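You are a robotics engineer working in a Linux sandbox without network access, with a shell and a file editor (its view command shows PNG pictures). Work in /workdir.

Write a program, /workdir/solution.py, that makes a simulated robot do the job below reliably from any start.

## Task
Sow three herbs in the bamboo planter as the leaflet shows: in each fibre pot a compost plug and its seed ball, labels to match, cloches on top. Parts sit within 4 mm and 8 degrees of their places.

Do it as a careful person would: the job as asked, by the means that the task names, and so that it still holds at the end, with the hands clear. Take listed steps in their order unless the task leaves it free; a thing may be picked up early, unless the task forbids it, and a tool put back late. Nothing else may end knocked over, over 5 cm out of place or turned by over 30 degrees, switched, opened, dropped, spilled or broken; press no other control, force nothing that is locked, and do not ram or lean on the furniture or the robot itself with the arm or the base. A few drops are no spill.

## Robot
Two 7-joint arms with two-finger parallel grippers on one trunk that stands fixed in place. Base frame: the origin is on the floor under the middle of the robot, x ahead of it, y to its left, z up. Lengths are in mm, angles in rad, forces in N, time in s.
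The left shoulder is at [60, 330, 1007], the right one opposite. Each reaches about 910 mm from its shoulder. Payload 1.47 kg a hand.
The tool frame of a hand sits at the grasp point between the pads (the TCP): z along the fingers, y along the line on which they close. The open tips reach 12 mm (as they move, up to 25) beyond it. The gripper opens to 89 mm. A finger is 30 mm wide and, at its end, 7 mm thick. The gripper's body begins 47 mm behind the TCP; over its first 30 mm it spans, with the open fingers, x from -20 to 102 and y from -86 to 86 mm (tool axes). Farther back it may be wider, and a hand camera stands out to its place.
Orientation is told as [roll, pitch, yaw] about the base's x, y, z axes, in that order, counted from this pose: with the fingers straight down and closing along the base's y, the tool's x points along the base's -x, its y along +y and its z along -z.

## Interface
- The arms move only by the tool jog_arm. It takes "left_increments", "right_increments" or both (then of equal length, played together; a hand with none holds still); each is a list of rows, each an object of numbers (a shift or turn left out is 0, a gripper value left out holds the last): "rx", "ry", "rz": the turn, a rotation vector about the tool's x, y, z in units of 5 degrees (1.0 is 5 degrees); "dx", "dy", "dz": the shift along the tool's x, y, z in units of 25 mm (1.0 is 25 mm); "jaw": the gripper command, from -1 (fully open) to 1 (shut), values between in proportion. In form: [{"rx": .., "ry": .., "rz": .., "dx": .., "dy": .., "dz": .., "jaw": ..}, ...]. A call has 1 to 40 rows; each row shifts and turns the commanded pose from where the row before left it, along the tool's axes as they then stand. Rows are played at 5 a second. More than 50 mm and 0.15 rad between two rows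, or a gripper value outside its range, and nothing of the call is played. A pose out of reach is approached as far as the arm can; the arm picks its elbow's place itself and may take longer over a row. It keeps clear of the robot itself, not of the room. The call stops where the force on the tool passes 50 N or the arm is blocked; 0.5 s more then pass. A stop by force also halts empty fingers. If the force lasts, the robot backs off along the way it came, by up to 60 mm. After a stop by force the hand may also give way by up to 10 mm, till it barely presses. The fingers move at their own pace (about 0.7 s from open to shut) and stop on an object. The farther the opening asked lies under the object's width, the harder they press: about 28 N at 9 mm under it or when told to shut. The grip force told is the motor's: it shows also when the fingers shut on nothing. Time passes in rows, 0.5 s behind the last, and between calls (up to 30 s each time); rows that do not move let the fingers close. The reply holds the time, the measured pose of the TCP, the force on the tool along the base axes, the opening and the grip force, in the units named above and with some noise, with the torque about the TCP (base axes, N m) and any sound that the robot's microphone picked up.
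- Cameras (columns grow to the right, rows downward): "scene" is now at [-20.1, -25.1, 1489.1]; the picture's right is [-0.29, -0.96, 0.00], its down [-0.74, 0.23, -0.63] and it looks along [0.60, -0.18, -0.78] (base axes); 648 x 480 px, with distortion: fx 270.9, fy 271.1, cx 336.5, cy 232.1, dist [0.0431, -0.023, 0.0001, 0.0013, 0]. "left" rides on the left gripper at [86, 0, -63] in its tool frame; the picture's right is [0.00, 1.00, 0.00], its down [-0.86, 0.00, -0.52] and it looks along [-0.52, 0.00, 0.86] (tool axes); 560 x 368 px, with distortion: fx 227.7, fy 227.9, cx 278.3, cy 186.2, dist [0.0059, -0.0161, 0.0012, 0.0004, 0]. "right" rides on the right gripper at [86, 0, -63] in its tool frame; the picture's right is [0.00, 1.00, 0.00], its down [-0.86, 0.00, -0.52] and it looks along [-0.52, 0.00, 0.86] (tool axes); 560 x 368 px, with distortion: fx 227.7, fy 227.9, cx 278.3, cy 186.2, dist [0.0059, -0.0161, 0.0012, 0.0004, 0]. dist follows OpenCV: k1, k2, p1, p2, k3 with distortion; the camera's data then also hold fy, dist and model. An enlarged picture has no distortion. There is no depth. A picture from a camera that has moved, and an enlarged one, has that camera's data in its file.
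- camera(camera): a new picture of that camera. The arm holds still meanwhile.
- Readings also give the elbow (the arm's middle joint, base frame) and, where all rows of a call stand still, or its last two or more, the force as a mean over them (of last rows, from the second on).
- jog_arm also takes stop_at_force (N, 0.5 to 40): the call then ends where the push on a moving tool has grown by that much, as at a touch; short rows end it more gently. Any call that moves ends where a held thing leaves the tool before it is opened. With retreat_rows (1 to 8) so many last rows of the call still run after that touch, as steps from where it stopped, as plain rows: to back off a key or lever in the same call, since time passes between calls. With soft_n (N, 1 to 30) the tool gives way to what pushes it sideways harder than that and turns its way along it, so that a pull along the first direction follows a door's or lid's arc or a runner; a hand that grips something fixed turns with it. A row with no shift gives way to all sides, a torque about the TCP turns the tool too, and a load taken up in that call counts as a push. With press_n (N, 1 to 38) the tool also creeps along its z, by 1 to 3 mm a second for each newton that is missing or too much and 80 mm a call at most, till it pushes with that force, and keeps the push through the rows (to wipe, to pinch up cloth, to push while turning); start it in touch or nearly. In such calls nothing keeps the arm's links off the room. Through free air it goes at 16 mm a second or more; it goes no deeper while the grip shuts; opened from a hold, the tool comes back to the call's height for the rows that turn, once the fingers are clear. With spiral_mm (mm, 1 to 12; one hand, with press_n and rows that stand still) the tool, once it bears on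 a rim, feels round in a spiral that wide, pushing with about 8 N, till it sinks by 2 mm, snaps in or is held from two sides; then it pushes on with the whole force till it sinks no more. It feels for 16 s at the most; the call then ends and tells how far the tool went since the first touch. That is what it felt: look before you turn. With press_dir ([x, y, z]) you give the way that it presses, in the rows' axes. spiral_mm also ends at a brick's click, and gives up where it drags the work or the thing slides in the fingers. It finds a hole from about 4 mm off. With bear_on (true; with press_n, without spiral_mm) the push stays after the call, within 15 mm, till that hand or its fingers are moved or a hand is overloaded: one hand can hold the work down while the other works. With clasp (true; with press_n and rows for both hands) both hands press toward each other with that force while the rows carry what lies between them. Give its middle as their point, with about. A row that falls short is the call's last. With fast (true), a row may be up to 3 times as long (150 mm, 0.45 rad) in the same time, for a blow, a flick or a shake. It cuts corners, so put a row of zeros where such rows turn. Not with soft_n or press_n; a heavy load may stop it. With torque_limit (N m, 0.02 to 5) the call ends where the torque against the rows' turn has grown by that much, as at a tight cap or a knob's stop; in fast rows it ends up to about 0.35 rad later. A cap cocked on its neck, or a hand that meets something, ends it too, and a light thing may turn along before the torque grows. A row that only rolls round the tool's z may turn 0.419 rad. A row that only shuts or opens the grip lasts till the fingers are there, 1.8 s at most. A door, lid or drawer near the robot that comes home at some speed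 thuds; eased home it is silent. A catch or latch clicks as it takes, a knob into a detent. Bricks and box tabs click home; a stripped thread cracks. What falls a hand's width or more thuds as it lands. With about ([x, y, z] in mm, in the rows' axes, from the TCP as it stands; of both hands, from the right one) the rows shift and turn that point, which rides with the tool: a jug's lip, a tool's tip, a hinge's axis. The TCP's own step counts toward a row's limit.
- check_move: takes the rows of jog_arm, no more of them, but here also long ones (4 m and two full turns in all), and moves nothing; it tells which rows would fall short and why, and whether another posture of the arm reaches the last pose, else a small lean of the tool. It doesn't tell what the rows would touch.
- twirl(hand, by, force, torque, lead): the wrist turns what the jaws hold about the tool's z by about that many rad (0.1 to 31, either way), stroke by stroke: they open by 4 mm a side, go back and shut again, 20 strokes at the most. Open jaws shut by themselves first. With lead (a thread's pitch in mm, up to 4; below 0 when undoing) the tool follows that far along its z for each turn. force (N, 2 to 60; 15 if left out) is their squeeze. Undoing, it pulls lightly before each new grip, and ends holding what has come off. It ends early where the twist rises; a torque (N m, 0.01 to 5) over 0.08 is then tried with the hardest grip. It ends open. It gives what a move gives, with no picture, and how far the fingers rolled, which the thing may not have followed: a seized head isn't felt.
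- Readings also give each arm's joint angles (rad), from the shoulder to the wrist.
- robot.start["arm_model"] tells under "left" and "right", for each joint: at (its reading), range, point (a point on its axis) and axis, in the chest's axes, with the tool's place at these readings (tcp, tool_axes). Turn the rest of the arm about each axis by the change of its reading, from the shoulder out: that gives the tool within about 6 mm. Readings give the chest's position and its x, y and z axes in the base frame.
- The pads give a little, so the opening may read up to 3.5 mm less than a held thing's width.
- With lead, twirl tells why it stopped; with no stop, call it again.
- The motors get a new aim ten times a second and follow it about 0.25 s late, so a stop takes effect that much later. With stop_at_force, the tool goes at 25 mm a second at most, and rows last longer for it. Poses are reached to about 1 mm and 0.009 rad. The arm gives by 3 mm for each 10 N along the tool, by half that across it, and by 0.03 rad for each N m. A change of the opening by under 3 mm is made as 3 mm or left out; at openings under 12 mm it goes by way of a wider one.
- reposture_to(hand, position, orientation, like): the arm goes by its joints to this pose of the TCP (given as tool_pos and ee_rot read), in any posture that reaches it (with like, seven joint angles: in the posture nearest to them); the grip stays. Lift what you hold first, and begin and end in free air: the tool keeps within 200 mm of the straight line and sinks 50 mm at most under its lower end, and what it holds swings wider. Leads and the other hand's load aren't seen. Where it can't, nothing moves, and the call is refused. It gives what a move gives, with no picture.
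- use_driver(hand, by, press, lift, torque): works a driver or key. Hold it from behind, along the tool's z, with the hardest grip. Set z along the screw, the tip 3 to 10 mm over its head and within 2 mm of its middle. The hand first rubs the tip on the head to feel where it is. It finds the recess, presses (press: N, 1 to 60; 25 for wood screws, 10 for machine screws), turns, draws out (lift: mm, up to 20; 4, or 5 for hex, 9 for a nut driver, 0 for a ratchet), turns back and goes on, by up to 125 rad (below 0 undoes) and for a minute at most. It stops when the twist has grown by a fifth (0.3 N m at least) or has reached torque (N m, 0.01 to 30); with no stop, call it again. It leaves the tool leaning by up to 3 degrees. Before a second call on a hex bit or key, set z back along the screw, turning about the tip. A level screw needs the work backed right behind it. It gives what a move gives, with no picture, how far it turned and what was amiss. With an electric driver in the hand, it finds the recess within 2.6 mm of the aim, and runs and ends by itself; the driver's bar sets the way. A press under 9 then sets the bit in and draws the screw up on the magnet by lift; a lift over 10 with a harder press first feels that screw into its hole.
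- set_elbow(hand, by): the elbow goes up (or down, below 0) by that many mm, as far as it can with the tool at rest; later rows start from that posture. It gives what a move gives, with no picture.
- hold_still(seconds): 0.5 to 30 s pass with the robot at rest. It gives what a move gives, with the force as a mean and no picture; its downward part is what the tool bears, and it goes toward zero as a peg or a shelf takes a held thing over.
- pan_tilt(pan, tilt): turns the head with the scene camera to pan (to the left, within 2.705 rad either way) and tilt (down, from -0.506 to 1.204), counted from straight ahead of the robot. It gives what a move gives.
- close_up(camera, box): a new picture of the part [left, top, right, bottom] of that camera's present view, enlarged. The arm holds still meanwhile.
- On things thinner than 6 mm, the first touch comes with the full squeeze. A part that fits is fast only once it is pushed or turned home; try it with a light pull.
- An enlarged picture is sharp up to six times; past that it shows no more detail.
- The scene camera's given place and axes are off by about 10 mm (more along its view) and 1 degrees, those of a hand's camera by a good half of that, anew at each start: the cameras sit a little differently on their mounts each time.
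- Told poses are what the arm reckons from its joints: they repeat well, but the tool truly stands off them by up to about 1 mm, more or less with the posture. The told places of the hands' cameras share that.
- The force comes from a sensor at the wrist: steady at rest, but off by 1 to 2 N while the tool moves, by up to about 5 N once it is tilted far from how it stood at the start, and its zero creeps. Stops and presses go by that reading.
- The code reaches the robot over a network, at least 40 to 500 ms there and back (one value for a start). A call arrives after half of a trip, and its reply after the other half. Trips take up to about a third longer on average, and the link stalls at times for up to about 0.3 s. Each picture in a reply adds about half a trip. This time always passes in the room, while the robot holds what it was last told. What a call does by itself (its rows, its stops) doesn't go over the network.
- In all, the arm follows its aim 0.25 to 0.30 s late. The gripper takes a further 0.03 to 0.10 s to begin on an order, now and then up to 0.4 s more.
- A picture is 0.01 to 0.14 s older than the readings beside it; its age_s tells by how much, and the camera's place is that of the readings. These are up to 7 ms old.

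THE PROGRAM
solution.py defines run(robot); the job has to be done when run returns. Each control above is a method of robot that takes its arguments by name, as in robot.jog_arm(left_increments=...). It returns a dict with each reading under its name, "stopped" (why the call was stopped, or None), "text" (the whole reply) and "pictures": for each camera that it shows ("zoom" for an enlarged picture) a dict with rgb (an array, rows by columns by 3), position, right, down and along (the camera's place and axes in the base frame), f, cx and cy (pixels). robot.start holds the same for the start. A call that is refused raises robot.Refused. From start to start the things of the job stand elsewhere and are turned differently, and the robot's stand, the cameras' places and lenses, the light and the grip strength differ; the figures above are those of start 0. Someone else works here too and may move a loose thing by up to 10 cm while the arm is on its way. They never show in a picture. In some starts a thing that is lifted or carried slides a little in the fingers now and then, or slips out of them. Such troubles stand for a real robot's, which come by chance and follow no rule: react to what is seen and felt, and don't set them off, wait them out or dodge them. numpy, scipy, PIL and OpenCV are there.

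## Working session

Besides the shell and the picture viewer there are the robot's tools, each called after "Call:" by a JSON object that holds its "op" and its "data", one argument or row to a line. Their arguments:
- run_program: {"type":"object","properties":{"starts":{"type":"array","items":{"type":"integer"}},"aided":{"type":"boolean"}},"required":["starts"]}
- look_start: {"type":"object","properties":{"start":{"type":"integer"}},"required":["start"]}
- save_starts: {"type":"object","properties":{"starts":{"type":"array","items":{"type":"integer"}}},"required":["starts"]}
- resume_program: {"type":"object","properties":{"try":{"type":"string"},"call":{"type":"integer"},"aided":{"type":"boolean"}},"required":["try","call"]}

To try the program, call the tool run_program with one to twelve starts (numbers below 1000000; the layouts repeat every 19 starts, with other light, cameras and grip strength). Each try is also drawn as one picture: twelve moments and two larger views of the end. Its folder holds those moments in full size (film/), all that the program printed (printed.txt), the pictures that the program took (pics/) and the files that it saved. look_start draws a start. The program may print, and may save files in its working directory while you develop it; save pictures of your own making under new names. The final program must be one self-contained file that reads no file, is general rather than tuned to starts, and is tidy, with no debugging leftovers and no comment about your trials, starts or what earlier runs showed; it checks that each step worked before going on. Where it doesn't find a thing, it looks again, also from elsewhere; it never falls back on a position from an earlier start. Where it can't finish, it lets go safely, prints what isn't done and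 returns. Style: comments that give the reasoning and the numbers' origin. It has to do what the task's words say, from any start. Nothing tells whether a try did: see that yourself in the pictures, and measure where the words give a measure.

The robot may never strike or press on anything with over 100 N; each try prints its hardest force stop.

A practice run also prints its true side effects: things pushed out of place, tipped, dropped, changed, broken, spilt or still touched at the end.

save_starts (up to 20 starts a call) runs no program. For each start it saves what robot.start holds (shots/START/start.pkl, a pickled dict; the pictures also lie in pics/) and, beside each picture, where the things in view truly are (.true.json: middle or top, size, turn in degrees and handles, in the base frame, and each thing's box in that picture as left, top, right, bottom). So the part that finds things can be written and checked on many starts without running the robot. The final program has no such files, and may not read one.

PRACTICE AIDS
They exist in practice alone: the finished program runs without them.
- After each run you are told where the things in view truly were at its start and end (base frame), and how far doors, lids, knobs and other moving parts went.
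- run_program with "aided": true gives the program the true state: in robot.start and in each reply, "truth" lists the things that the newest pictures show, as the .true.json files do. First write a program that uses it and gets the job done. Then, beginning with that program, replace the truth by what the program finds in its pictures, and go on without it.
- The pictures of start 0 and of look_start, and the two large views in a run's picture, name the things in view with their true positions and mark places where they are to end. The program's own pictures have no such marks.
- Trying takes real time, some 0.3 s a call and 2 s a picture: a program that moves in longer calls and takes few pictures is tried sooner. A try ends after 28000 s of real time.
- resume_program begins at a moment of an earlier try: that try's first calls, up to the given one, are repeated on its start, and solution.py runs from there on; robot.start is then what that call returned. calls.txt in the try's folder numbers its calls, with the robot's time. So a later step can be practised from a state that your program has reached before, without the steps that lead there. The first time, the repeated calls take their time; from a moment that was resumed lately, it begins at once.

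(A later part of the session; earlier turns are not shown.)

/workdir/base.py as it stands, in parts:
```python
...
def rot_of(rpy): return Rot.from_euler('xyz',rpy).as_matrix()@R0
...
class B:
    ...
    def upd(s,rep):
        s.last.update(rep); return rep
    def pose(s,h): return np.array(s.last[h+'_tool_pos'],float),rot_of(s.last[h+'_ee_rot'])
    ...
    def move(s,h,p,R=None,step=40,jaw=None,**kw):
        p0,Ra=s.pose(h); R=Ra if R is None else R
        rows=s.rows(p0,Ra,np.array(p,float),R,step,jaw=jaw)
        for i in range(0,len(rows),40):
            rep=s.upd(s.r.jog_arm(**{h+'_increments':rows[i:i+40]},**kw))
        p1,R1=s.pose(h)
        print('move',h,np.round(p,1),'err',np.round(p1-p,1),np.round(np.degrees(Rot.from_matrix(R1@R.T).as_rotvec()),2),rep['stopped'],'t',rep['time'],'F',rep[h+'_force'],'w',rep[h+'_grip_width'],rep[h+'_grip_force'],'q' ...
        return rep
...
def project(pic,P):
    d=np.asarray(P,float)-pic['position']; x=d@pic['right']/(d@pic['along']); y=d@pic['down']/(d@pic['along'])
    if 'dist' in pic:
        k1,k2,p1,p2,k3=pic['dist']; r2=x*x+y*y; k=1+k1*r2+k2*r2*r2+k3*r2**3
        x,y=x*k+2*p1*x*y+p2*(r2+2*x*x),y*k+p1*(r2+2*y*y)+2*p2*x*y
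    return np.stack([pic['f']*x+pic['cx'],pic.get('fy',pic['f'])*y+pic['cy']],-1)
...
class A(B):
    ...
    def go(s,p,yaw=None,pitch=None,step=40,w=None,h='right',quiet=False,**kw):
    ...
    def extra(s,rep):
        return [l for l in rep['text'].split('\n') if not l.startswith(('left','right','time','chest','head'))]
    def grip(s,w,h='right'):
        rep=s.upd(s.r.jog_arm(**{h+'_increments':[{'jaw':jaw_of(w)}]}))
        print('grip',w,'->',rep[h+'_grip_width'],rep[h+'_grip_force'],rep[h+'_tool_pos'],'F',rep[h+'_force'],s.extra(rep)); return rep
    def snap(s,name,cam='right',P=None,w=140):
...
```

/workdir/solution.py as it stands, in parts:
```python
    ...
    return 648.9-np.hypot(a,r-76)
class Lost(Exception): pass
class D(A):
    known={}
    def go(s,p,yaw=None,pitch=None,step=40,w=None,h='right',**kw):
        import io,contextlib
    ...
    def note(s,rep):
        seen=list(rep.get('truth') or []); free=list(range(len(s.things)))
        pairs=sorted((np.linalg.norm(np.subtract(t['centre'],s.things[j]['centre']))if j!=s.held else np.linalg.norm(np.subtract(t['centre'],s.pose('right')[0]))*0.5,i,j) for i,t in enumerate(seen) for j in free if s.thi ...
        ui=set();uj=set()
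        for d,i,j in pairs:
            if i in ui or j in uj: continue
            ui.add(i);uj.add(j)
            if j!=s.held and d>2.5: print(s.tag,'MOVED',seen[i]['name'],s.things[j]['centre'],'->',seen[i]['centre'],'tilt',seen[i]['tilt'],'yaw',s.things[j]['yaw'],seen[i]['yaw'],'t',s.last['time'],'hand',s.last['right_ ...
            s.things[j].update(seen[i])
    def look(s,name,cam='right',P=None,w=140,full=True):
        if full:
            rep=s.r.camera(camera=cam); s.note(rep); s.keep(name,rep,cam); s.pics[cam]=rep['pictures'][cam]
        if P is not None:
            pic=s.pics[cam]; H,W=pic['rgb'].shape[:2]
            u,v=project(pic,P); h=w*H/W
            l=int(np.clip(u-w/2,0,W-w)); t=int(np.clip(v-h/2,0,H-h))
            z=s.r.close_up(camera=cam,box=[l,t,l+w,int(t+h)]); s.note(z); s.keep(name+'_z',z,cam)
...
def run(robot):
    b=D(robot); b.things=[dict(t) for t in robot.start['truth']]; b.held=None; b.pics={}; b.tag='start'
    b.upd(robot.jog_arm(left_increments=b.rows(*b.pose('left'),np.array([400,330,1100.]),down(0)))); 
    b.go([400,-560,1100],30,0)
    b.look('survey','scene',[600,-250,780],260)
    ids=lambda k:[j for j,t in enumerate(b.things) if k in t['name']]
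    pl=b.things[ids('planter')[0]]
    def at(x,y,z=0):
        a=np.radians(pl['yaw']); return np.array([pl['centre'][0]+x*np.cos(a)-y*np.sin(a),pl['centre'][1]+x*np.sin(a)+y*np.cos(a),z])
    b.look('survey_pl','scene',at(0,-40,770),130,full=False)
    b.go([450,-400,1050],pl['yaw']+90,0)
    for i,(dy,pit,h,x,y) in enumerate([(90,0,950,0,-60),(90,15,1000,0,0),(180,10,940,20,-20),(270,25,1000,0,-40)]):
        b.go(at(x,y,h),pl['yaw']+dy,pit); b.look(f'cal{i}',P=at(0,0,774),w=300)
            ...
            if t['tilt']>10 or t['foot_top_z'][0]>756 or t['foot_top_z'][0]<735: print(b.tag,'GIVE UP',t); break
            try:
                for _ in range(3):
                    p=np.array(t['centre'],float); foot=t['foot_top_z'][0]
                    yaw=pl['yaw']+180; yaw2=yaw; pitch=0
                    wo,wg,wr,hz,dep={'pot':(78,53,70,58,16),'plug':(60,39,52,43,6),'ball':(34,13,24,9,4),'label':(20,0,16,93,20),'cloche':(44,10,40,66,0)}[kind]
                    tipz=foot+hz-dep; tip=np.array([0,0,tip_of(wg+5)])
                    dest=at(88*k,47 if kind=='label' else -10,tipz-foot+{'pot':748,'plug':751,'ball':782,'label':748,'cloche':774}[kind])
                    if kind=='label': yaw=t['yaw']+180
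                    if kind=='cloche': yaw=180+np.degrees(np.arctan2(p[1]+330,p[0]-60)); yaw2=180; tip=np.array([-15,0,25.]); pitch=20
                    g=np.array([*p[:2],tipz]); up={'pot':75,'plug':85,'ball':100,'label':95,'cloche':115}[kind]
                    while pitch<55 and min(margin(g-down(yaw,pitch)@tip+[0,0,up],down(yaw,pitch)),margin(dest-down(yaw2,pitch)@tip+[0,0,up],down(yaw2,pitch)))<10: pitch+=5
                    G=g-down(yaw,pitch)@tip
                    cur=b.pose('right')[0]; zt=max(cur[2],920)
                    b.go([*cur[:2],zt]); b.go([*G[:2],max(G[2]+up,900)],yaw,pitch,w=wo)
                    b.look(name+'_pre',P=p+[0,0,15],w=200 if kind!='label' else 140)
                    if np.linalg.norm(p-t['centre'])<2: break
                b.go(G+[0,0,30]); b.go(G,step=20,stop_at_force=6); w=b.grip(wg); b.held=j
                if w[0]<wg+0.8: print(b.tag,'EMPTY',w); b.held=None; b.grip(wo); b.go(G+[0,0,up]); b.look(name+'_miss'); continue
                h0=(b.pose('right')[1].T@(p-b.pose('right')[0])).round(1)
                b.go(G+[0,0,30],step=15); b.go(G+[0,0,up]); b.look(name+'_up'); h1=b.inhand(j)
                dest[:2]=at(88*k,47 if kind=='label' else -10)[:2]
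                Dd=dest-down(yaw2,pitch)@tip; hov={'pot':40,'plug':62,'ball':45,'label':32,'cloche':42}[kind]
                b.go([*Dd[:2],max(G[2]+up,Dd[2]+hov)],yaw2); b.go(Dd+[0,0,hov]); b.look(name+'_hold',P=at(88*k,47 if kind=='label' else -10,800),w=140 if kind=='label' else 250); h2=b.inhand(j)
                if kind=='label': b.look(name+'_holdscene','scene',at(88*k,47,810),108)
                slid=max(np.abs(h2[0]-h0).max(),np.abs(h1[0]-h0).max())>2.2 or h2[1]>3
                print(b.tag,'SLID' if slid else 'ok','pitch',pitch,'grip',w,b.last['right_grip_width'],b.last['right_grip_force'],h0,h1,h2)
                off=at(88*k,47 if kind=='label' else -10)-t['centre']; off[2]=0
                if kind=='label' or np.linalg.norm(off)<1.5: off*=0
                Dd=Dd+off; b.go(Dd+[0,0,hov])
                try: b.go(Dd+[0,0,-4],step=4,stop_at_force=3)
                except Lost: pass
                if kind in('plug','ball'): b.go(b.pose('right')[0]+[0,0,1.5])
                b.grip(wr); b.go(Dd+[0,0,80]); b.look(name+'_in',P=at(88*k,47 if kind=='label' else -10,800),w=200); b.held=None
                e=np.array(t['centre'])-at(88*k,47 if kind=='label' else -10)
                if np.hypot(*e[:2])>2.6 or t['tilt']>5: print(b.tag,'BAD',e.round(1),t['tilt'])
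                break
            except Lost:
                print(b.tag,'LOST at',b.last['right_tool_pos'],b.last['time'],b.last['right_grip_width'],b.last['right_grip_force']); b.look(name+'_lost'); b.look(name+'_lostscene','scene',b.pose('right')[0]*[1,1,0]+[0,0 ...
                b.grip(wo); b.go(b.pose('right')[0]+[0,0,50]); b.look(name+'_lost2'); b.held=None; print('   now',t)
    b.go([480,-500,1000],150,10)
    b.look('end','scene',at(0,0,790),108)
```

```bash
cd /workdir; cp solution.py aided1.py; python3 - <<'E'
s=open('aided1.py').read()
s=s.replace("class Lost(Exception): pass","""class Lost(Exception): pass
LOG=open('log.txt','w')
def print(*a): LOG.write(' '.join(str(x) for x in a)+'\\n') if not str(a[0]).startswith('go') else __import__('builtins').print(*a); LOG.flush()""")
s=s.replace("    b.go([400,-560,1100],30,0)\n","    b.upd(robot.reposture_to(hand='right',position=[400,-560,1100],orientation=[0,0,float(np.radians(60))],like=[-1.0,-0.2,0.4,1.9,0.1,1.5,1.5])); b.yaw=60; print('posture',b.last['right_joint angles'],b.last['time'],b.extra(b.last))\n")
s=s.replace("up={'pot':75,'plug':85,'ball':100,'label':95,'cloche':115}[kind]","up={'pot':75,'plug':85,'ball':100,'label':100,'cloche':60}[kind]")
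s=s.replace("""                    if np.linalg.norm(p-t['centre'])<2: break
                b.go(G+[0,0,30]); b.go(G,step=20,stop_at_force=6); w=b.grip(wg); b.held=j""","""                    if np.linalg.norm(p-t['centre'])>=2: continue
                    b.go(G+[0,0,dep+22]); b.look(name+'_near',P=p+[0,0,15],w=200 if kind!='label' else 140)
                    if np.linalg.norm(p-t['centre'])<2: break
                b.go(G,step=20,stop_at_force=6); w=b.grip(wg); b.held=j""")
s=s.replace("""b.go([*Dd[:2],max(G[2]+up,Dd[2]+hov)],yaw2); b.go(Dd+[0,0,hov]);""","""
                if kind=='cloche':
                    b.go(G+[-60,0,130]); b.go(Dd+[0,0,96],yaw2)
                else: b.go([*Dd[:2],max(G[2]+up,Dd[2]+hov)],yaw2)
                b.go(Dd+[0,0,hov]);""")
s=s.replace("if kind=='label': yaw=t['yaw']+180","if kind=='label': yaw=t['yaw']+180\n                    if kind=='ball': yaw=t['yaw']+300 if 0 else t['yaw']+90")
s=s.replace("if np.hypot(*e[:2])>2.6 or t['tilt']>5:","if np.hypot(*e[:2])>3 or (t['tilt']>5 and kind!='ball'):").replace(">2.2 or h2[1]>3",">2.6 or (h2[1]>2 and kind!='ball')")
s=s.replace("cur=b.pose('right')[0]; zt=max(cur[2],920)","cur=b.pose('right')[0]; zt=max(cur[2],920 if kind!='cloche' else 940)")
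open('aided2.py','w').write(s)
E
cat base.py > solution.py; cat >> solution.py <<'E'
def run(robot):
    b=A(robot)
    b.move('left',[400,330,1100])
    b.upd(robot.reposture_to(hand='right',position=[400,-560,1100],orientation=[0,0,float(np.radians(60))],like=[-1.0,-0.2,0.4,1.9,0.1,1.5,1.5])); b.yaw=60
    b.upd(robot.pan_tilt(pan=-0.15,tilt=0.3))
    for i,(yaw,w) in enumerate([(180,89),(180,60),(180,20),(90,20)]):
        b.go([600,-100,1200],yaw,0,w=w); b.grip(w); b.snap(f'g{i}','scene',[600,-100,1300],220)
E
```

```text
(no output)
```

Call:
{"op": "run_program", "data": {
  "starts": [1],
  "aided": true
}}

```text
start 1: the program ran to its end; ended at 24 s after 19 calls; force stops 0; side effects: none; picture: runs/007_start1/film.png
truly, at the start (base frame, mm): bamboo planter middle [675.0, -230.0, 757.0], turned -47.0 degrees; fibre pot middle [362.0, -131.0, 769.0], turned -35.0 degrees; compost plug middle [315.0, -64.0, 761.0], turned -23.0 degrees; red seed ball middle [555.0, -277.0, 761.0], turned -31.0 degrees; red basil label middle [649.0, -365.0, 794.0], turned -45.0 degrees; clear cloche middle [747.0, -478.0, 780.0], turned -50.0 degrees; fibre pot middle [450.0, -68.0, 769.0], turned -31.0 degrees; compost plug middle [389.0, -17.0, 761.0], turned -42.0 degrees; yellow seed ball middle [470.0, -225.0, 761.0], turned -31.0 degrees; yellow dill label middle [684.0, -401.0, 794.0], turned -45.0 degrees; clear cloche middle [818.0, -401.0, 780.0], turned -51.0 degrees; fibre pot middle [550.0, -27.0, 769.0], turned -31.0 degrees; compost plug middle [479.0, 78.0, 761.0], turned -43.0 degrees; blue seed ball middle [512.0, -251.0, 761.0], turned -31.0 degrees; blue parsley label middle [614.0, -330.0, 794.0], turned -45.0 degrees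; clear cloche middle [842.0, -550.0, 780.0], turned -50.0 degrees
truly, at the end (base frame, mm): bamboo planter middle [675.0, -230.0, 757.0], turned -47.0 degrees; fibre pot middle [362.0, -131.0, 769.0], turned -35.0 degrees; compost plug middle [315.0, -64.0, 761.0], turned -23.0 degrees; red seed ball middle [555.0, -277.0, 761.0], turned -31.0 degrees; red basil label middle [649.0, -365.0, 794.0], turned -45.0 degrees; clear cloche middle [747.0, -478.0, 780.0], turned -50.0 degrees; fibre pot middle [450.0, -68.0, 769.0], turned -31.0 degrees; compost plug middle [389.0, -17.0, 761.0], turned -42.0 degrees; yellow seed ball middle [470.0, -225.0, 761.0], turned -31.0 degrees; yellow dill label middle [684.0, -401.0, 794.0], turned -45.0 degrees; clear cloche middle [818.0, -401.0, 780.0], turned -51.0 degrees; fibre pot middle [550.0, -27.0, 769.0], turned -31.0 degrees; compost plug middle [479.0, 78.0, 761.0], turned -43.0 degrees; blue seed ball middle [512.0, -251.0, 761.0], turned -31.0 degrees; blue parsley label middle [614.0, -330.0, 794.0], turned -45.0 degrees; clear cloche middle [842.0, -550.0, 780.0], turned -50.0 degrees
move left [ 400  330 1100] err [-0.4  0.3 -0.3] [-0.23  0.    0.  ] None t 2.4 F [0.1, 0.1, 0.1] w 88.9 0.1 q [0.415, -0.489, -0.309, 2.096, -0.143, 1.517, -2.991] []
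go [ 600. -100. 1200.] 180 0 err [-15.4 -32.7  -7.8] [ 0.1 -0.2 -8.5] F [-0.4, 0.1, -0.2] w 88.9 0.0 q [ 0.2  0.7  0.7  0.4 -0.5  2.1  0.6] []
grip 89 -> 88.9 0.0 [584.6, -133.5, 1192.2] F [-0.1, 0.2, 0.0] []
go [ 600. -100. 1200.] 180 0 err [-15.4 -32.6  -7.7] [ 0.1 -0.2 -8.1] F [-0.1, 0.0, 0.1] w 60.0 0.1 q [ 0.2  0.7  0.6  0.4 -0.5  2.1  0.6] []
grip 60 -> 60.0 0.0 [584.6, -132.6, 1192.4] F [-0.1, 0.0, 0.1] []
go [ 600. -100. 1200.] 180 0 err [-15.2 -30.7  -8.8] [ 0.1 -0.2 -8.1] F [0.0, 0.3, -0.1] w 20.1 0.1 q [ 0.2  0.7  0.6  0.3 -0.5  2.1  0.6] []
grip 20 -> 20.1 0.1 [584.5, -130.6, 1191.9] F [-0.2, 0.1, 0.0] []
go [ 600. -100. 1200.] 90 0 err [-16.  -26.   -9.2] [-0.2 -0.3 72.5] F [-0.6, 0.0, 0.2] w 20.1 0.0 q [ 0.3  0.7  0.4  0.3 -0.3  2.1  0.7] []
grip 20 -> 20.1 0.0 [584.0, -126.1, 1190.6] F [-0.5, 0.5, 0.5] []
```

```bash
cd /workdir; cp aided2.py solution.py; cat > meas.py <<'E'
from base import *
ims=[]
for i in range(4):
    d=pickle.load(open(f'runs/007_start1/g{i}z.pkl','rb')); pic=d['pictures']['zoom']; p=np.array(d['right_tool_pos']);R=rot_of(d['right_ee_rot'])
    s=2; a,z=np.meshgrid(np.arange(-120,120,1/s),np.arange(-300,40,1/s))
    ax=1 if i<3 else 0
    P=p+a[...,None]*R[:,ax]+z[...,None]*R[:,2]
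    uv=project(pic,P).astype(np.float32); im=cv2.remap(pic['rgb'],uv[...,0],uv[...,1],cv2.INTER_CUBIC)[...,::-1].copy()
    for k in range(-120,120,20): cv2.line(im,((k+120)*s,0),((k+120)*s,680),(0,200,0) if k else (0,0,255),1); cv2.putText(im,str(k),((k+120)*s,12),0,.35,(255,0,255))
    for k in range(-300,40,20): cv2.line(im,(0,(k+300)*s),(480,(k+300)*s),(0,200,0) if k else (0,0,255),1); cv2.putText(im,str(k),(0,(k+300)*s),0,.35,(255,0,255))
    ims.append(im)
cv2.imwrite('m0.png',np.hstack(ims))
E
python3 meas.py
```

```text
(no output)
```

View /workdir/m0.png

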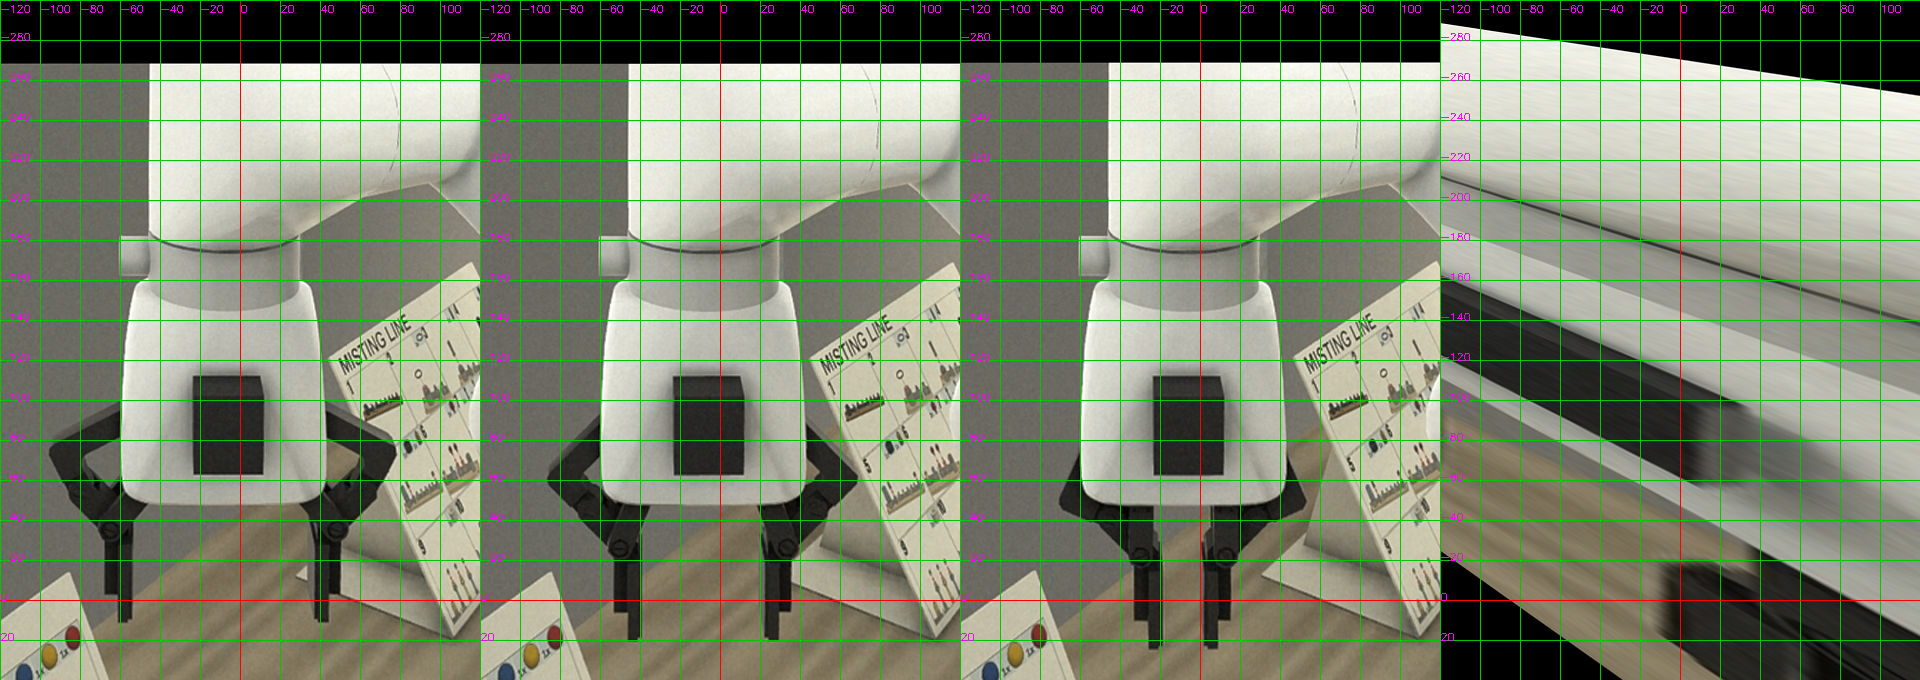

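Call:
{"op": "run_program", "data": {
  "starts": [1,5,7,8,9,10,11,12,13,14,15,16],
  "aided": true
}}

```text
start 1: the program ran to its end; ended at 450 s after 412 calls; force stops 0; side effects: none; picture: runs/008_start1/film.png
truly, at the start (base frame, mm): bamboo planter middle [675.0, -230.0, 757.0], turned -47.0 degrees; fibre pot middle [362.0, -131.0, 769.0], turned -35.0 degrees; compost plug middle [315.0, -64.0, 761.0], turned -23.0 degrees; red seed ball middle [555.0, -277.0, 761.0], turned -31.0 degrees; red basil label middle [649.0, -365.0, 794.0], turned -45.0 degrees; clear cloche middle [747.0, -478.0, 780.0], turned -50.0 degrees; fibre pot middle [450.0, -68.0, 769.0], turned -31.0 degrees; compost plug middle [389.0, -17.0, 761.0], turned -42.0 degrees; yellow seed ball middle [470.0, -225.0, 761.0], turned -31.0 degrees; yellow dill label middle [684.0, -401.0, 794.0], turned -45.0 degrees; clear cloche middle [818.0, -401.0, 780.0], turned -51.0 degrees; fibre pot middle [550.0, -27.0, 769.0], turned -31.0 degrees; compost plug middle [479.0, 78.0, 761.0], turned -43.0 degrees; blue seed ball middle [512.0, -251.0, 761.0], turned -31.0 degrees; blue parsley label middle [614.0, -330.0, 794.0], turned -45.0 degrees; clear cloche middle [842.0, -550.0, 780.0], turned -50.0 degrees
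truly, at the end (base frame, mm): bamboo planter middle [676.0, -229.0, 757.0], turned -47.0 degrees; fibre pot middle [617.0, -301.0, 764.0], turned 102.0 degrees; compost plug middle [730.0, -301.0, 769.0], turned -24.0 degrees; red seed ball middle [609.0, -170.0, 791.0], turned 42.0 degrees; red basil label middle [651.0, -133.0, 794.0], turned -47.0 degrees; clear cloche middle [728.0, -302.0, 814.0], turned -36.0 degrees; fibre pot middle [667.0, -237.0, 777.0], turned -31.0 degrees; compost plug middle [667.0, -239.0, 772.0], turned -39.0 degrees; yellow seed ball middle [667.0, -241.0, 791.0], turned 36.0 degrees; yellow dill label middle [709.0, -199.0, 794.0], turned -47.0 degrees; clear cloche middle [668.0, -236.0, 814.0], turned -50.0 degrees; fibre pot middle [609.0, -172.0, 777.0], turned -31.0 degrees; compost plug middle [610.0, -171.0, 772.0], turned -40.0 degrees; blue seed ball middle [729.0, -301.0, 788.0], turned 43.0 degrees; blue parsley label middle [819.0, -316.0, 769.0], turned 133.0 degrees; clear cloche middle [609.0, -171.0, 814.0], turned -35.0 degrees

start 5: the program ran to its end; ended at 359 s after 367 calls; force stops 0; side effects: none; picture: runs/008_start5/film.png
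truly, at the start (base frame, mm): bamboo planter middle [661.0, -236.0, 757.0], turned -56.0 degrees; fibre pot middle [401.0, -163.0, 769.0], turned -74.0 degrees; compost plug middle [332.0, -100.0, 761.0], turned -69.0 degrees; red seed ball middle [523.0, -323.0, 761.0], turned -45.0 degrees; red basil label middle [626.0, -393.0, 794.0], turned -48.0 degrees; clear cloche middle [746.0, -492.0, 780.0], turned -47.0 degrees; fibre pot middle [492.0, -119.0, 769.0], turned -37.0 degrees; compost plug middle [376.0, -37.0, 761.0], turned -45.0 degrees; yellow seed ball middle [452.0, -252.0, 761.0], turned -45.0 degrees; yellow dill label middle [659.0, -430.0, 794.0], turned -48.0 degrees; clear cloche middle [855.0, -355.0, 780.0], turned -39.0 degrees; fibre pot middle [604.0, 12.0, 769.0], turned -55.0 degrees; compost plug middle [519.0, 75.0, 761.0], turned -23.0 degrees; blue seed ball middle [487.0, -287.0, 761.0], turned -45.0 degrees; blue parsley label middle [592.0, -356.0, 794.0], turned -48.0 degrees; clear cloche middle [837.0, -564.0, 780.0], turned -51.0 degrees
truly, at the end (base frame, mm): bamboo planter middle [661.0, -236.0, 757.0], turned -56.0 degrees; fibre pot middle [702.0, -315.0, 777.0], turned -72.0 degrees; compost plug middle [701.0, -313.0, 772.0], turned -73.0 degrees; red seed ball middle [603.0, -169.0, 791.0], turned 34.0 degrees; red basil label middle [652.0, -137.0, 794.0], turned -56.0 degrees; clear cloche middle [704.0, -314.0, 814.0], turned -33.0 degrees; fibre pot middle [651.0, -241.0, 777.0], turned -37.0 degrees; compost plug middle [653.0, -240.0, 772.0], turned -41.0 degrees; yellow seed ball middle [654.0, -242.0, 791.0], turned 35.0 degrees; yellow dill label middle [698.0, -212.0, 794.0], turned -56.0 degrees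; clear cloche middle [652.0, -241.0, 814.0], turned -37.0 degrees; fibre pot middle [604.0, -168.0, 777.0], turned -56.0 degrees; compost plug middle [603.0, -169.0, 772.0], turned -22.0 degrees; blue seed ball middle [702.0, -315.0, 791.0], turned 34.0 degrees; blue parsley label middle [747.0, -284.0, 794.0], turned -55.0 degrees; clear cloche middle [603.0, -168.0, 814.0], turned -34.0 degrees

start 7: the program ran to its end; ended at 330 s after 367 calls; force stops 0; side effects: none; picture: runs/008_start7/film.png
truly, at the start (base frame, mm): bamboo planter middle [644.0, -226.0, 757.0], turned -54.0 degrees; fibre pot middle [411.0, -162.0, 769.0], turned -41.0 degrees; compost plug middle [332.0, -113.0, 761.0], turned -20.0 degrees; red seed ball middle [539.0, -293.0, 761.0], turned -43.0 degrees; red basil label middle [605.0, -399.0, 794.0], turned -46.0 degrees; clear cloche middle [742.0, -472.0, 780.0], turned -35.0 degrees; fibre pot middle [481.0, -109.0, 769.0], turned -42.0 degrees; compost plug middle [381.0, -53.0, 761.0], turned -30.0 degrees; yellow seed ball middle [466.0, -225.0, 761.0], turned -43.0 degrees; yellow dill label middle [640.0, -434.0, 794.0], turned -46.0 degrees; clear cloche middle [827.0, -337.0, 780.0], turned -58.0 degrees; fibre pot middle [604.0, 24.0, 769.0], turned -69.0 degrees; compost plug middle [452.0, 44.0, 761.0], turned -31.0 degrees; blue seed ball middle [503.0, -259.0, 761.0], turned -43.0 degrees; blue parsley label middle [570.0, -363.0, 794.0], turned -46.0 degrees; clear cloche middle [863.0, -513.0, 780.0], turned -23.0 degrees
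truly, at the end (base frame, mm): bamboo planter middle [644.0, -226.0, 757.0], turned -54.0 degrees; fibre pot middle [688.0, -303.0, 777.0], turned -39.0 degrees; compost plug middle [689.0, -303.0, 772.0], turned -19.0 degrees; red seed ball middle [582.0, -160.0, 791.0], turned 36.0 degrees; red basil label middle [628.0, -128.0, 794.0], turned -55.0 degrees; clear cloche middle [688.0, -304.0, 814.0], turned -24.0 degrees; fibre pot middle [636.0, -233.0, 777.0], turned -39.0 degrees; compost plug middle [636.0, -232.0, 772.0], turned -32.0 degrees; yellow seed ball middle [636.0, -232.0, 791.0], turned 35.0 degrees; yellow dill label middle [712.0, -176.0, 762.0], turned -56.0 degrees; clear cloche middle [635.0, -232.0, 814.0], turned -57.0 degrees; fibre pot middle [583.0, -161.0, 777.0], turned -69.0 degrees; compost plug middle [581.0, -160.0, 772.0], turned -33.0 degrees; blue seed ball middle [688.0, -304.0, 791.0], turned 36.0 degrees; blue parsley label middle [732.0, -272.0, 794.0], turned -54.0 degrees; clear cloche middle [585.0, -160.0, 814.0], turned -9.0 degrees

start 8: the program ran to its end; ended at 331 s after 367 calls; force stops 0; side effects: none; picture: runs/008_start8/film.png
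truly, at the start (base frame, mm): bamboo planter middle [659.0, -216.0, 757.0], turned -43.0 degrees; fibre pot middle [388.0, -172.0, 769.0], turned -46.0 degrees; compost plug middle [347.0, -93.0, 761.0], turned -31.0 degrees; red seed ball middle [552.0, -273.0, 761.0], turned -42.0 degrees; red basil label middle [654.0, -378.0, 794.0], turned -42.0 degrees; clear cloche middle [751.0, -473.0, 780.0], turned -46.0 degrees; fibre pot middle [492.0, -104.0, 769.0], turned -38.0 degrees; compost plug middle [401.0, -52.0, 761.0], turned -40.0 degrees; yellow seed ball middle [478.0, -207.0, 761.0], turned -42.0 degrees; yellow dill label middle [691.0, -411.0, 794.0], turned -42.0 degrees; clear cloche middle [883.0, -345.0, 780.0], turned -69.0 degrees; fibre pot middle [539.0, -25.0, 769.0], turned -60.0 degrees; compost plug middle [466.0, 55.0, 761.0], turned -60.0 degrees; blue seed ball middle [515.0, -240.0, 761.0], turned -42.0 degrees; blue parsley label middle [617.0, -344.0, 794.0], turned -42.0 degrees; clear cloche middle [849.0, -520.0, 780.0], turned -31.0 degrees
truly, at the end (base frame, mm): bamboo planter middle [659.0, -216.0, 757.0], turned -43.0 degrees; fibre pot middle [717.0, -285.0, 777.0], turned -47.0 degrees; compost plug middle [718.0, -284.0, 772.0], turned -23.0 degrees; red seed ball middle [588.0, -163.0, 791.0], turned 47.0 degrees; red basil label middle [627.0, -122.0, 794.0], turned -43.0 degrees; clear cloche middle [718.0, -284.0, 814.0], turned -35.0 degrees; fibre pot middle [652.0, -224.0, 777.0], turned -36.0 degrees; compost plug middle [652.0, -224.0, 772.0], turned -38.0 degrees; yellow seed ball middle [652.0, -225.0, 791.0], turned 47.0 degrees; yellow dill label middle [690.0, -181.0, 795.0], turned -43.0 degrees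; clear cloche middle [651.0, -223.0, 814.0], turned -69.0 degrees; fibre pot middle [588.0, -163.0, 777.0], turned -58.0 degrees; compost plug middle [588.0, -163.0, 772.0], turned -55.0 degrees; blue seed ball middle [720.0, -284.0, 791.0], turned 51.0 degrees; blue parsley label middle [753.0, -243.0, 794.0], turned -43.0 degrees; clear cloche middle [588.0, -163.0, 814.0], turned -17.0 degrees

start 9: the program ran to its end; ended at 357 s after 367 calls; force stops 0; side effects: none; picture: runs/008_start9/film.png
truly, at the start (base frame, mm): bamboo planter middle [664.0, -217.0, 757.0], turned -67.0 degrees; fibre pot middle [385.0, -145.0, 769.0], turned -38.0 degrees; compost plug middle [327.0, -76.0, 761.0], turned -36.0 degrees; red seed ball middle [525.0, -286.0, 761.0], turned -47.0 degrees; red basil label middle [604.0, -395.0, 794.0], turned -45.0 degrees; clear cloche middle [733.0, -472.0, 780.0], turned -45.0 degrees; fibre pot middle [498.0, -103.0, 769.0], turned -45.0 degrees; compost plug middle [382.0, -27.0, 761.0], turned -54.0 degrees; yellow seed ball middle [457.0, -213.0, 761.0], turned -47.0 degrees; yellow dill label middle [639.0, -430.0, 794.0], turned -45.0 degrees; clear cloche middle [829.0, -396.0, 780.0], turned -47.0 degrees; fibre pot middle [605.0, 23.0, 769.0], turned -51.0 degrees; compost plug middle [432.0, 36.0, 761.0], turned -54.0 degrees; blue seed ball middle [491.0, -249.0, 761.0], turned -47.0 degrees; blue parsley label middle [569.0, -359.0, 794.0], turned -45.0 degrees; clear cloche middle [817.0, -536.0, 780.0], turned -37.0 degrees
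truly, at the end (base frame, mm): bamboo planter middle [664.0, -217.0, 757.0], turned -67.0 degrees; fibre pot middle [687.0, -302.0, 777.0], turned -40.0 degrees; compost plug middle [689.0, -301.0, 772.0], turned -36.0 degrees; red seed ball middle [620.0, -139.0, 791.0], turned 23.0 degrees; red basil label middle [673.0, -118.0, 794.0], turned -67.0 degrees; clear cloche middle [689.0, -302.0, 814.0], turned -33.0 degrees; fibre pot middle [653.0, -223.0, 777.0], turned -51.0 degrees; compost plug middle [651.0, -223.0, 772.0], turned -50.0 degrees; yellow seed ball middle [652.0, -222.0, 791.0], turned 18.0 degrees; yellow dill label middle [707.0, -199.0, 794.0], turned -67.0 degrees; clear cloche middle [654.0, -220.0, 814.0], turned -42.0 degrees; fibre pot middle [619.0, -141.0, 777.0], turned -52.0 degrees; compost plug middle [621.0, -140.0, 772.0], turned -51.0 degrees; blue seed ball middle [690.0, -303.0, 791.0], turned 23.0 degrees; blue parsley label middle [739.0, -280.0, 794.0], turned -67.0 degrees; clear cloche middle [621.0, -140.0, 814.0], turned -19.0 degrees

start 10: the program ran to its end; ended at 374 s after 367 calls; force stops 0; side effects: none; picture: runs/008_start10/film.png
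truly, at the start (base frame, mm): bamboo planter middle [670.0, -227.0, 757.0], turned -50.0 degrees; fibre pot middle [415.0, -174.0, 769.0], turned -55.0 degrees; compost plug middle [300.0, -90.0, 761.0], turned -59.0 degrees; red seed ball middle [547.0, -307.0, 761.0], turned -44.0 degrees; red basil label middle [637.0, -409.0, 794.0], turned -53.0 degrees; clear cloche middle [759.0, -525.0, 780.0], turned -56.0 degrees; fibre pot middle [489.0, -102.0, 769.0], turned -54.0 degrees; compost plug middle [372.0, -40.0, 761.0], turned -29.0 degrees; yellow seed ball middle [475.0, -237.0, 761.0], turned -44.0 degrees; yellow dill label middle [667.0, -449.0, 794.0], turned -53.0 degrees; clear cloche middle [848.0, -341.0, 780.0], turned -53.0 degrees; fibre pot middle [556.0, -9.0, 769.0], turned -28.0 degrees; compost plug middle [461.0, 73.0, 761.0], turned -20.0 degrees; blue seed ball middle [511.0, -272.0, 761.0], turned -44.0 degrees; blue parsley label middle [607.0, -369.0, 794.0], turned -53.0 degrees; clear cloche middle [872.0, -472.0, 780.0], turned -40.0 degrees
truly, at the end (base frame, mm): bamboo planter middle [670.0, -227.0, 757.0], turned -50.0 degrees; fibre pot middle [719.0, -301.0, 777.0], turned -56.0 degrees; compost plug middle [719.0, -301.0, 772.0], turned -62.0 degrees; red seed ball middle [605.0, -164.0, 791.0], turned 40.0 degrees; red basil label middle [648.0, -127.0, 795.0], turned -49.0 degrees; clear cloche middle [719.0, -304.0, 814.0], turned -40.0 degrees; fibre pot middle [663.0, -233.0, 777.0], turned -55.0 degrees; compost plug middle [661.0, -234.0, 772.0], turned -32.0 degrees; yellow seed ball middle [663.0, -233.0, 791.0], turned 40.0 degrees; yellow dill label middle [704.0, -198.0, 794.0], turned -50.0 degrees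; clear cloche middle [661.0, -235.0, 814.0], turned -53.0 degrees; fibre pot middle [606.0, -165.0, 777.0], turned -31.0 degrees; compost plug middle [605.0, -164.0, 772.0], turned -20.0 degrees; blue seed ball middle [718.0, -301.0, 791.0], turned 41.0 degrees; blue parsley label middle [763.0, -263.0, 794.0], turned -50.0 degrees; clear cloche middle [605.0, -166.0, 814.0], turned -30.0 degrees

start 11: the program ran to its end; ended at 450 s after 367 calls; force stops 0; side effects: none; picture: runs/008_start11/film.png
truly, at the start (base frame, mm): bamboo planter middle [650.0, -212.0, 757.0], turned -49.0 degrees; fibre pot middle [417.0, -152.0, 769.0], turned -44.0 degrees; compost plug middle [360.0, 12.0, 761.0], turned -50.0 degrees; red seed ball middle [550.0, -283.0, 761.0], turned -49.0 degrees; red basil label middle [614.0, -384.0, 794.0], turned -45.0 degrees; clear cloche middle [742.0, -451.0, 780.0], turned -40.0 degrees; fibre pot middle [482.0, -105.0, 769.0], turned -45.0 degrees; compost plug middle [384.0, -65.0, 761.0], turned -51.0 degrees; yellow seed ball middle [484.0, -207.0, 761.0], turned -49.0 degrees; yellow dill label middle [649.0, -419.0, 794.0], turned -45.0 degrees; clear cloche middle [833.0, -375.0, 780.0], turned -32.0 degrees; fibre pot middle [543.0, -30.0, 769.0], turned -50.0 degrees; compost plug middle [451.0, 71.0, 761.0], turned -30.0 degrees; blue seed ball middle [517.0, -245.0, 761.0], turned -49.0 degrees; blue parsley label middle [578.0, -349.0, 794.0], turned -45.0 degrees; clear cloche middle [887.0, -526.0, 780.0], turned -57.0 degrees
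truly, at the end (base frame, mm): bamboo planter middle [650.0, -212.0, 757.0], turned -49.0 degrees; fibre pot middle [701.0, -286.0, 777.0], turned -43.0 degrees; compost plug middle [702.0, -285.0, 772.0], turned -51.0 degrees; red seed ball middle [585.0, -152.0, 791.0], turned 41.0 degrees; red basil label middle [627.0, -116.0, 794.0], turned -49.0 degrees; clear cloche middle [701.0, -285.0, 814.0], turned -30.0 degrees; fibre pot middle [642.0, -220.0, 777.0], turned -44.0 degrees; compost plug middle [642.0, -217.0, 772.0], turned -51.0 degrees; yellow seed ball middle [643.0, -219.0, 791.0], turned 40.0 degrees; yellow dill label middle [685.0, -181.0, 794.0], turned -49.0 degrees; clear cloche middle [642.0, -219.0, 814.0], turned -28.0 degrees; fibre pot middle [585.0, -151.0, 777.0], turned -50.0 degrees; compost plug middle [586.0, -153.0, 772.0], turned -34.0 degrees; blue seed ball middle [702.0, -286.0, 791.0], turned 41.0 degrees; blue parsley label middle [741.0, -249.0, 794.0], turned -49.0 degrees; clear cloche middle [587.0, -153.0, 814.0], turned -43.0 degrees

start 12: the program ran to its end; ended at 356 s after 378 calls; force stops 0; side effects: none; picture: runs/008_start12/film.png
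truly, at the start (base frame, mm): bamboo planter middle [644.0, -249.0, 757.0], turned -41.0 degrees; fibre pot middle [400.0, -137.0, 769.0], turned -49.0 degrees; compost plug middle [295.0, -88.0, 761.0], turned -31.0 degrees; red seed ball middle [525.0, -323.0, 761.0], turned -48.0 degrees; red basil label middle [632.0, -412.0, 794.0], turned -34.0 degrees; clear cloche middle [739.0, -503.0, 780.0], turned -41.0 degrees; fibre pot middle [482.0, -105.0, 769.0], turned -45.0 degrees; compost plug middle [360.0, -45.0, 761.0], turned -33.0 degrees; yellow seed ball middle [459.0, -248.0, 761.0], turned -48.0 degrees; yellow dill label middle [674.0, -440.0, 794.0], turned -34.0 degrees; clear cloche middle [831.0, -384.0, 780.0], turned -44.0 degrees; fibre pot middle [621.0, -14.0, 769.0], turned -32.0 degrees; compost plug middle [457.0, 19.0, 761.0], turned -32.0 degrees; blue seed ball middle [492.0, -285.0, 761.0], turned -48.0 degrees; blue parsley label middle [590.0, -385.0, 794.0], turned -34.0 degrees; clear cloche middle [836.0, -546.0, 780.0], turned -49.0 degrees
truly, at the end (base frame, mm): bamboo planter middle [644.0, -249.0, 757.0], turned -41.0 degrees; fibre pot middle [703.0, -314.0, 777.0], turned -56.0 degrees; compost plug middle [704.0, -314.0, 772.0], turned -27.0 degrees; red seed ball middle [571.0, -198.0, 791.0], turned 48.0 degrees; red basil label middle [607.0, -156.0, 794.0], turned -41.0 degrees; clear cloche middle [705.0, -316.0, 814.0], turned -27.0 degrees; fibre pot middle [636.0, -257.0, 777.0], turned -46.0 degrees; compost plug middle [638.0, -256.0, 772.0], turned -24.0 degrees; yellow seed ball middle [637.0, -257.0, 791.0], turned 49.0 degrees; yellow dill label middle [675.0, -212.0, 794.0], turned -41.0 degrees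; clear cloche middle [638.0, -257.0, 814.0], turned -39.0 degrees; fibre pot middle [572.0, -198.0, 777.0], turned -29.0 degrees; compost plug middle [572.0, -198.0, 772.0], turned -29.0 degrees; blue seed ball middle [704.0, -314.0, 791.0], turned 48.0 degrees; blue parsley label middle [741.0, -271.0, 794.0], turned -41.0 degrees; clear cloche middle [571.0, -200.0, 814.0], turned -32.0 degrees

start 13: the program ran to its end; ended at 359 s after 367 calls; force stops 0; side effects: none; picture: runs/008_start13/film.png
truly, at the start (base frame, mm): bamboo planter middle [691.0, -211.0, 757.0], turned -46.0 degrees; fibre pot middle [396.0, -176.0, 769.0], turned -44.0 degrees; compost plug middle [342.0, -106.0, 761.0], turned -73.0 degrees; red seed ball middle [553.0, -280.0, 761.0], turned -45.0 degrees; red basil label middle [653.0, -349.0, 794.0], turned -29.0 degrees; clear cloche middle [734.0, -481.0, 780.0], turned -36.0 degrees; fibre pot middle [476.0, -104.0, 769.0], turned -55.0 degrees; compost plug middle [392.0, -47.0, 761.0], turned -49.0 degrees; yellow seed ball middle [482.0, -210.0, 761.0], turned -45.0 degrees; yellow dill label middle [697.0, -373.0, 794.0], turned -29.0 degrees; clear cloche middle [813.0, -389.0, 780.0], turned -62.0 degrees; fibre pot middle [539.0, -27.0, 769.0], turned -69.0 degrees; compost plug middle [415.0, 36.0, 761.0], turned -33.0 degrees; blue seed ball middle [518.0, -245.0, 761.0], turned -45.0 degrees; blue parsley label middle [609.0, -325.0, 794.0], turned -29.0 degrees; clear cloche middle [908.0, -480.0, 780.0], turned -59.0 degrees
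truly, at the end (base frame, mm): bamboo planter middle [691.0, -211.0, 757.0], turned -46.0 degrees; fibre pot middle [745.0, -282.0, 777.0], turned -44.0 degrees; compost plug middle [745.0, -283.0, 772.0], turned -71.0 degrees; red seed ball middle [624.0, -153.0, 791.0], turned 45.0 degrees; red basil label middle [662.0, -116.0, 794.0], turned -47.0 degrees; clear cloche middle [745.0, -280.0, 814.0], turned -23.0 degrees; fibre pot middle [683.0, -218.0, 777.0], turned -56.0 degrees; compost plug middle [681.0, -219.0, 772.0], turned -50.0 degrees; yellow seed ball middle [680.0, -218.0, 791.0], turned 61.0 degrees; yellow dill label middle [725.0, -179.0, 794.0], turned -46.0 degrees; clear cloche middle [684.0, -218.0, 814.0], turned -57.0 degrees; fibre pot middle [623.0, -154.0, 777.0], turned -68.0 degrees; compost plug middle [623.0, -154.0, 772.0], turned -30.0 degrees; blue seed ball middle [745.0, -281.0, 791.0], turned 44.0 degrees; blue parsley label middle [784.0, -243.0, 794.0], turned -48.0 degrees; clear cloche middle [623.0, -155.0, 814.0], turned -49.0 degrees

start 14: the program ran to its end; ended at 380 s after 367 calls; force stops 0; side effects: none; picture: runs/008_start14/film.png
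truly, at the start (base frame, mm): bamboo planter middle [674.0, -219.0, 757.0], turned -29.0 degrees; fibre pot middle [417.0, -172.0, 769.0], turned -26.0 degrees; compost plug middle [321.0, -36.0, 761.0], turned -45.0 degrees; red seed ball middle [542.0, -309.0, 761.0], turned -39.0 degrees; red basil label middle [651.0, -395.0, 794.0], turned -42.0 degrees; clear cloche middle [748.0, -528.0, 780.0], turned -47.0 degrees; fibre pot middle [475.0, -86.0, 769.0], turned -42.0 degrees; compost plug middle [398.0, -57.0, 761.0], turned -59.0 degrees; yellow seed ball middle [464.0, -246.0, 761.0], turned -39.0 degrees; yellow dill label middle [688.0, -428.0, 794.0], turned -42.0 degrees; clear cloche middle [876.0, -348.0, 780.0], turned -37.0 degrees; fibre pot middle [580.0, -15.0, 769.0], turned -23.0 degrees; compost plug middle [440.0, 43.0, 761.0], turned -62.0 degrees; blue seed ball middle [503.0, -278.0, 761.0], turned -39.0 degrees; blue parsley label middle [614.0, -361.0, 794.0], turned -42.0 degrees; clear cloche middle [889.0, -485.0, 780.0], turned -30.0 degrees
truly, at the end (base frame, mm): bamboo planter middle [674.0, -219.0, 757.0], turned -29.0 degrees; fibre pot middle [746.0, -270.0, 777.0], turned -25.0 degrees; compost plug middle [746.0, -272.0, 772.0], turned -44.0 degrees; red seed ball middle [591.0, -186.0, 791.0], turned 61.0 degrees; red basil label middle [619.0, -137.0, 794.0], turned -29.0 degrees; clear cloche middle [748.0, -270.0, 814.0], turned -34.0 degrees; fibre pot middle [670.0, -229.0, 777.0], turned -43.0 degrees; compost plug middle [669.0, -230.0, 772.0], turned -59.0 degrees; yellow seed ball middle [669.0, -229.0, 791.0], turned 61.0 degrees; yellow dill label middle [695.0, -180.0, 794.0], turned -29.0 degrees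; clear cloche middle [669.0, -227.0, 814.0], turned -35.0 degrees; fibre pot middle [592.0, -185.0, 777.0], turned -16.0 degrees; compost plug middle [592.0, -185.0, 772.0], turned -62.0 degrees; blue seed ball middle [747.0, -271.0, 791.0], turned 61.0 degrees; blue parsley label middle [774.0, -221.0, 794.0], turned -29.0 degrees; clear cloche middle [593.0, -185.0, 814.0], turned -20.0 degrees

start 15: the program ran to its end; ended at 391 s after 367 calls; force stops 0; side effects: none; picture: runs/008_start15/film.png
truly, at the start (base frame, mm): bamboo planter middle [666.0, -225.0, 757.0], turned -50.0 degrees; fibre pot middle [402.0, -151.0, 769.0], turned -19.0 degrees; compost plug middle [323.0, -93.0, 761.0], turned -37.0 degrees; red seed ball middle [532.0, -315.0, 761.0], turned -42.0 degrees; red basil label middle [647.0, -368.0, 794.0], turned -47.0 degrees; clear cloche middle [760.0, -516.0, 780.0], turned -30.0 degrees; fibre pot middle [485.0, -105.0, 769.0], turned -43.0 degrees; compost plug middle [398.0, -39.0, 761.0], turned -51.0 degrees; yellow seed ball middle [458.0, -249.0, 761.0], turned -42.0 degrees; yellow dill label middle [681.0, -405.0, 794.0], turned -47.0 degrees; clear cloche middle [847.0, -342.0, 780.0], turned -54.0 degrees; fibre pot middle [536.0, -9.0, 769.0], turned -54.0 degrees; compost plug middle [504.0, 77.0, 761.0], turned -22.0 degrees; blue seed ball middle [495.0, -282.0, 761.0], turned -42.0 degrees; blue parsley label middle [613.0, -332.0, 794.0], turned -47.0 degrees; clear cloche middle [908.0, -457.0, 780.0], turned -56.0 degrees
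truly, at the end (base frame, mm): bamboo planter middle [666.0, -225.0, 757.0], turned -50.0 degrees; fibre pot middle [714.0, -299.0, 777.0], turned -19.0 degrees; compost plug middle [715.0, -298.0, 772.0], turned -35.0 degrees; red seed ball middle [602.0, -165.0, 791.0], turned 40.0 degrees; red basil label middle [642.0, -129.0, 794.0], turned -50.0 degrees; clear cloche middle [715.0, -298.0, 814.0], turned -15.0 degrees; fibre pot middle [659.0, -232.0, 777.0], turned -45.0 degrees; compost plug middle [661.0, -230.0, 772.0], turned -48.0 degrees; yellow seed ball middle [661.0, -231.0, 791.0], turned 38.0 degrees; yellow dill label middle [701.0, -195.0, 794.0], turned -50.0 degrees; clear cloche middle [660.0, -232.0, 814.0], turned -53.0 degrees; fibre pot middle [601.0, -164.0, 777.0], turned -54.0 degrees; compost plug middle [602.0, -163.0, 772.0], turned -23.0 degrees; blue seed ball middle [715.0, -300.0, 791.0], turned 40.0 degrees; blue parsley label middle [757.0, -262.0, 794.0], turned -50.0 degrees; clear cloche middle [601.0, -163.0, 814.0], turned -48.0 degrees

start 16: the program ran to its end; ended at 478 s after 367 calls; force stops 0; side effects: none; picture: runs/008_start16/film.png
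truly, at the start (base frame, mm): bamboo planter middle [649.0, -228.0, 757.0], turned -57.0 degrees; fibre pot middle [388.0, -159.0, 769.0], turned -48.0 degrees; compost plug middle [335.0, -97.0, 761.0], turned -51.0 degrees; red seed ball middle [543.0, -303.0, 761.0], turned -38.0 degrees; red basil label middle [638.0, -406.0, 794.0], turned -43.0 degrees; clear cloche middle [756.0, -507.0, 780.0], turned -54.0 degrees; fibre pot middle [482.0, -105.0, 769.0], turned -45.0 degrees; compost plug middle [418.0, -71.0, 761.0], turned -45.0 degrees; yellow seed ball middle [464.0, -241.0, 761.0], turned -38.0 degrees; yellow dill label middle [674.0, -440.0, 794.0], turned -43.0 degrees; clear cloche middle [792.0, -381.0, 780.0], turned -57.0 degrees; fibre pot middle [522.0, -14.0, 769.0], turned -43.0 degrees; compost plug middle [479.0, 56.0, 761.0], turned -32.0 degrees; blue seed ball middle [504.0, -272.0, 761.0], turned -38.0 degrees; blue parsley label middle [601.0, -373.0, 794.0], turned -43.0 degrees; clear cloche middle [857.0, -557.0, 780.0], turned -29.0 degrees
truly, at the end (base frame, mm): bamboo planter middle [649.0, -228.0, 757.0], turned -57.0 degrees; fibre pot middle [688.0, -306.0, 777.0], turned -45.0 degrees; compost plug middle [688.0, -307.0, 772.0], turned -38.0 degrees; red seed ball middle [594.0, -160.0, 791.0], turned 33.0 degrees; red basil label middle [640.0, -129.0, 794.0], turned -57.0 degrees; clear cloche middle [689.0, -305.0, 814.0], turned -36.0 degrees; fibre pot middle [641.0, -233.0, 777.0], turned -44.0 degrees; compost plug middle [642.0, -231.0, 772.0], turned -41.0 degrees; yellow seed ball middle [643.0, -233.0, 791.0], turned 24.0 degrees; yellow dill label middle [688.0, -203.0, 794.0], turned -57.0 degrees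; clear cloche middle [640.0, -233.0, 814.0], turned -53.0 degrees; fibre pot middle [594.0, -161.0, 777.0], turned -42.0 degrees; compost plug middle [593.0, -159.0, 772.0], turned -34.0 degrees; blue seed ball middle [688.0, -307.0, 791.0], turned 33.0 degrees; blue parsley label middle [735.0, -278.0, 794.0], turned -57.0 degrees; clear cloche middle [592.0, -160.0, 814.0], turned -13.0 degrees
```

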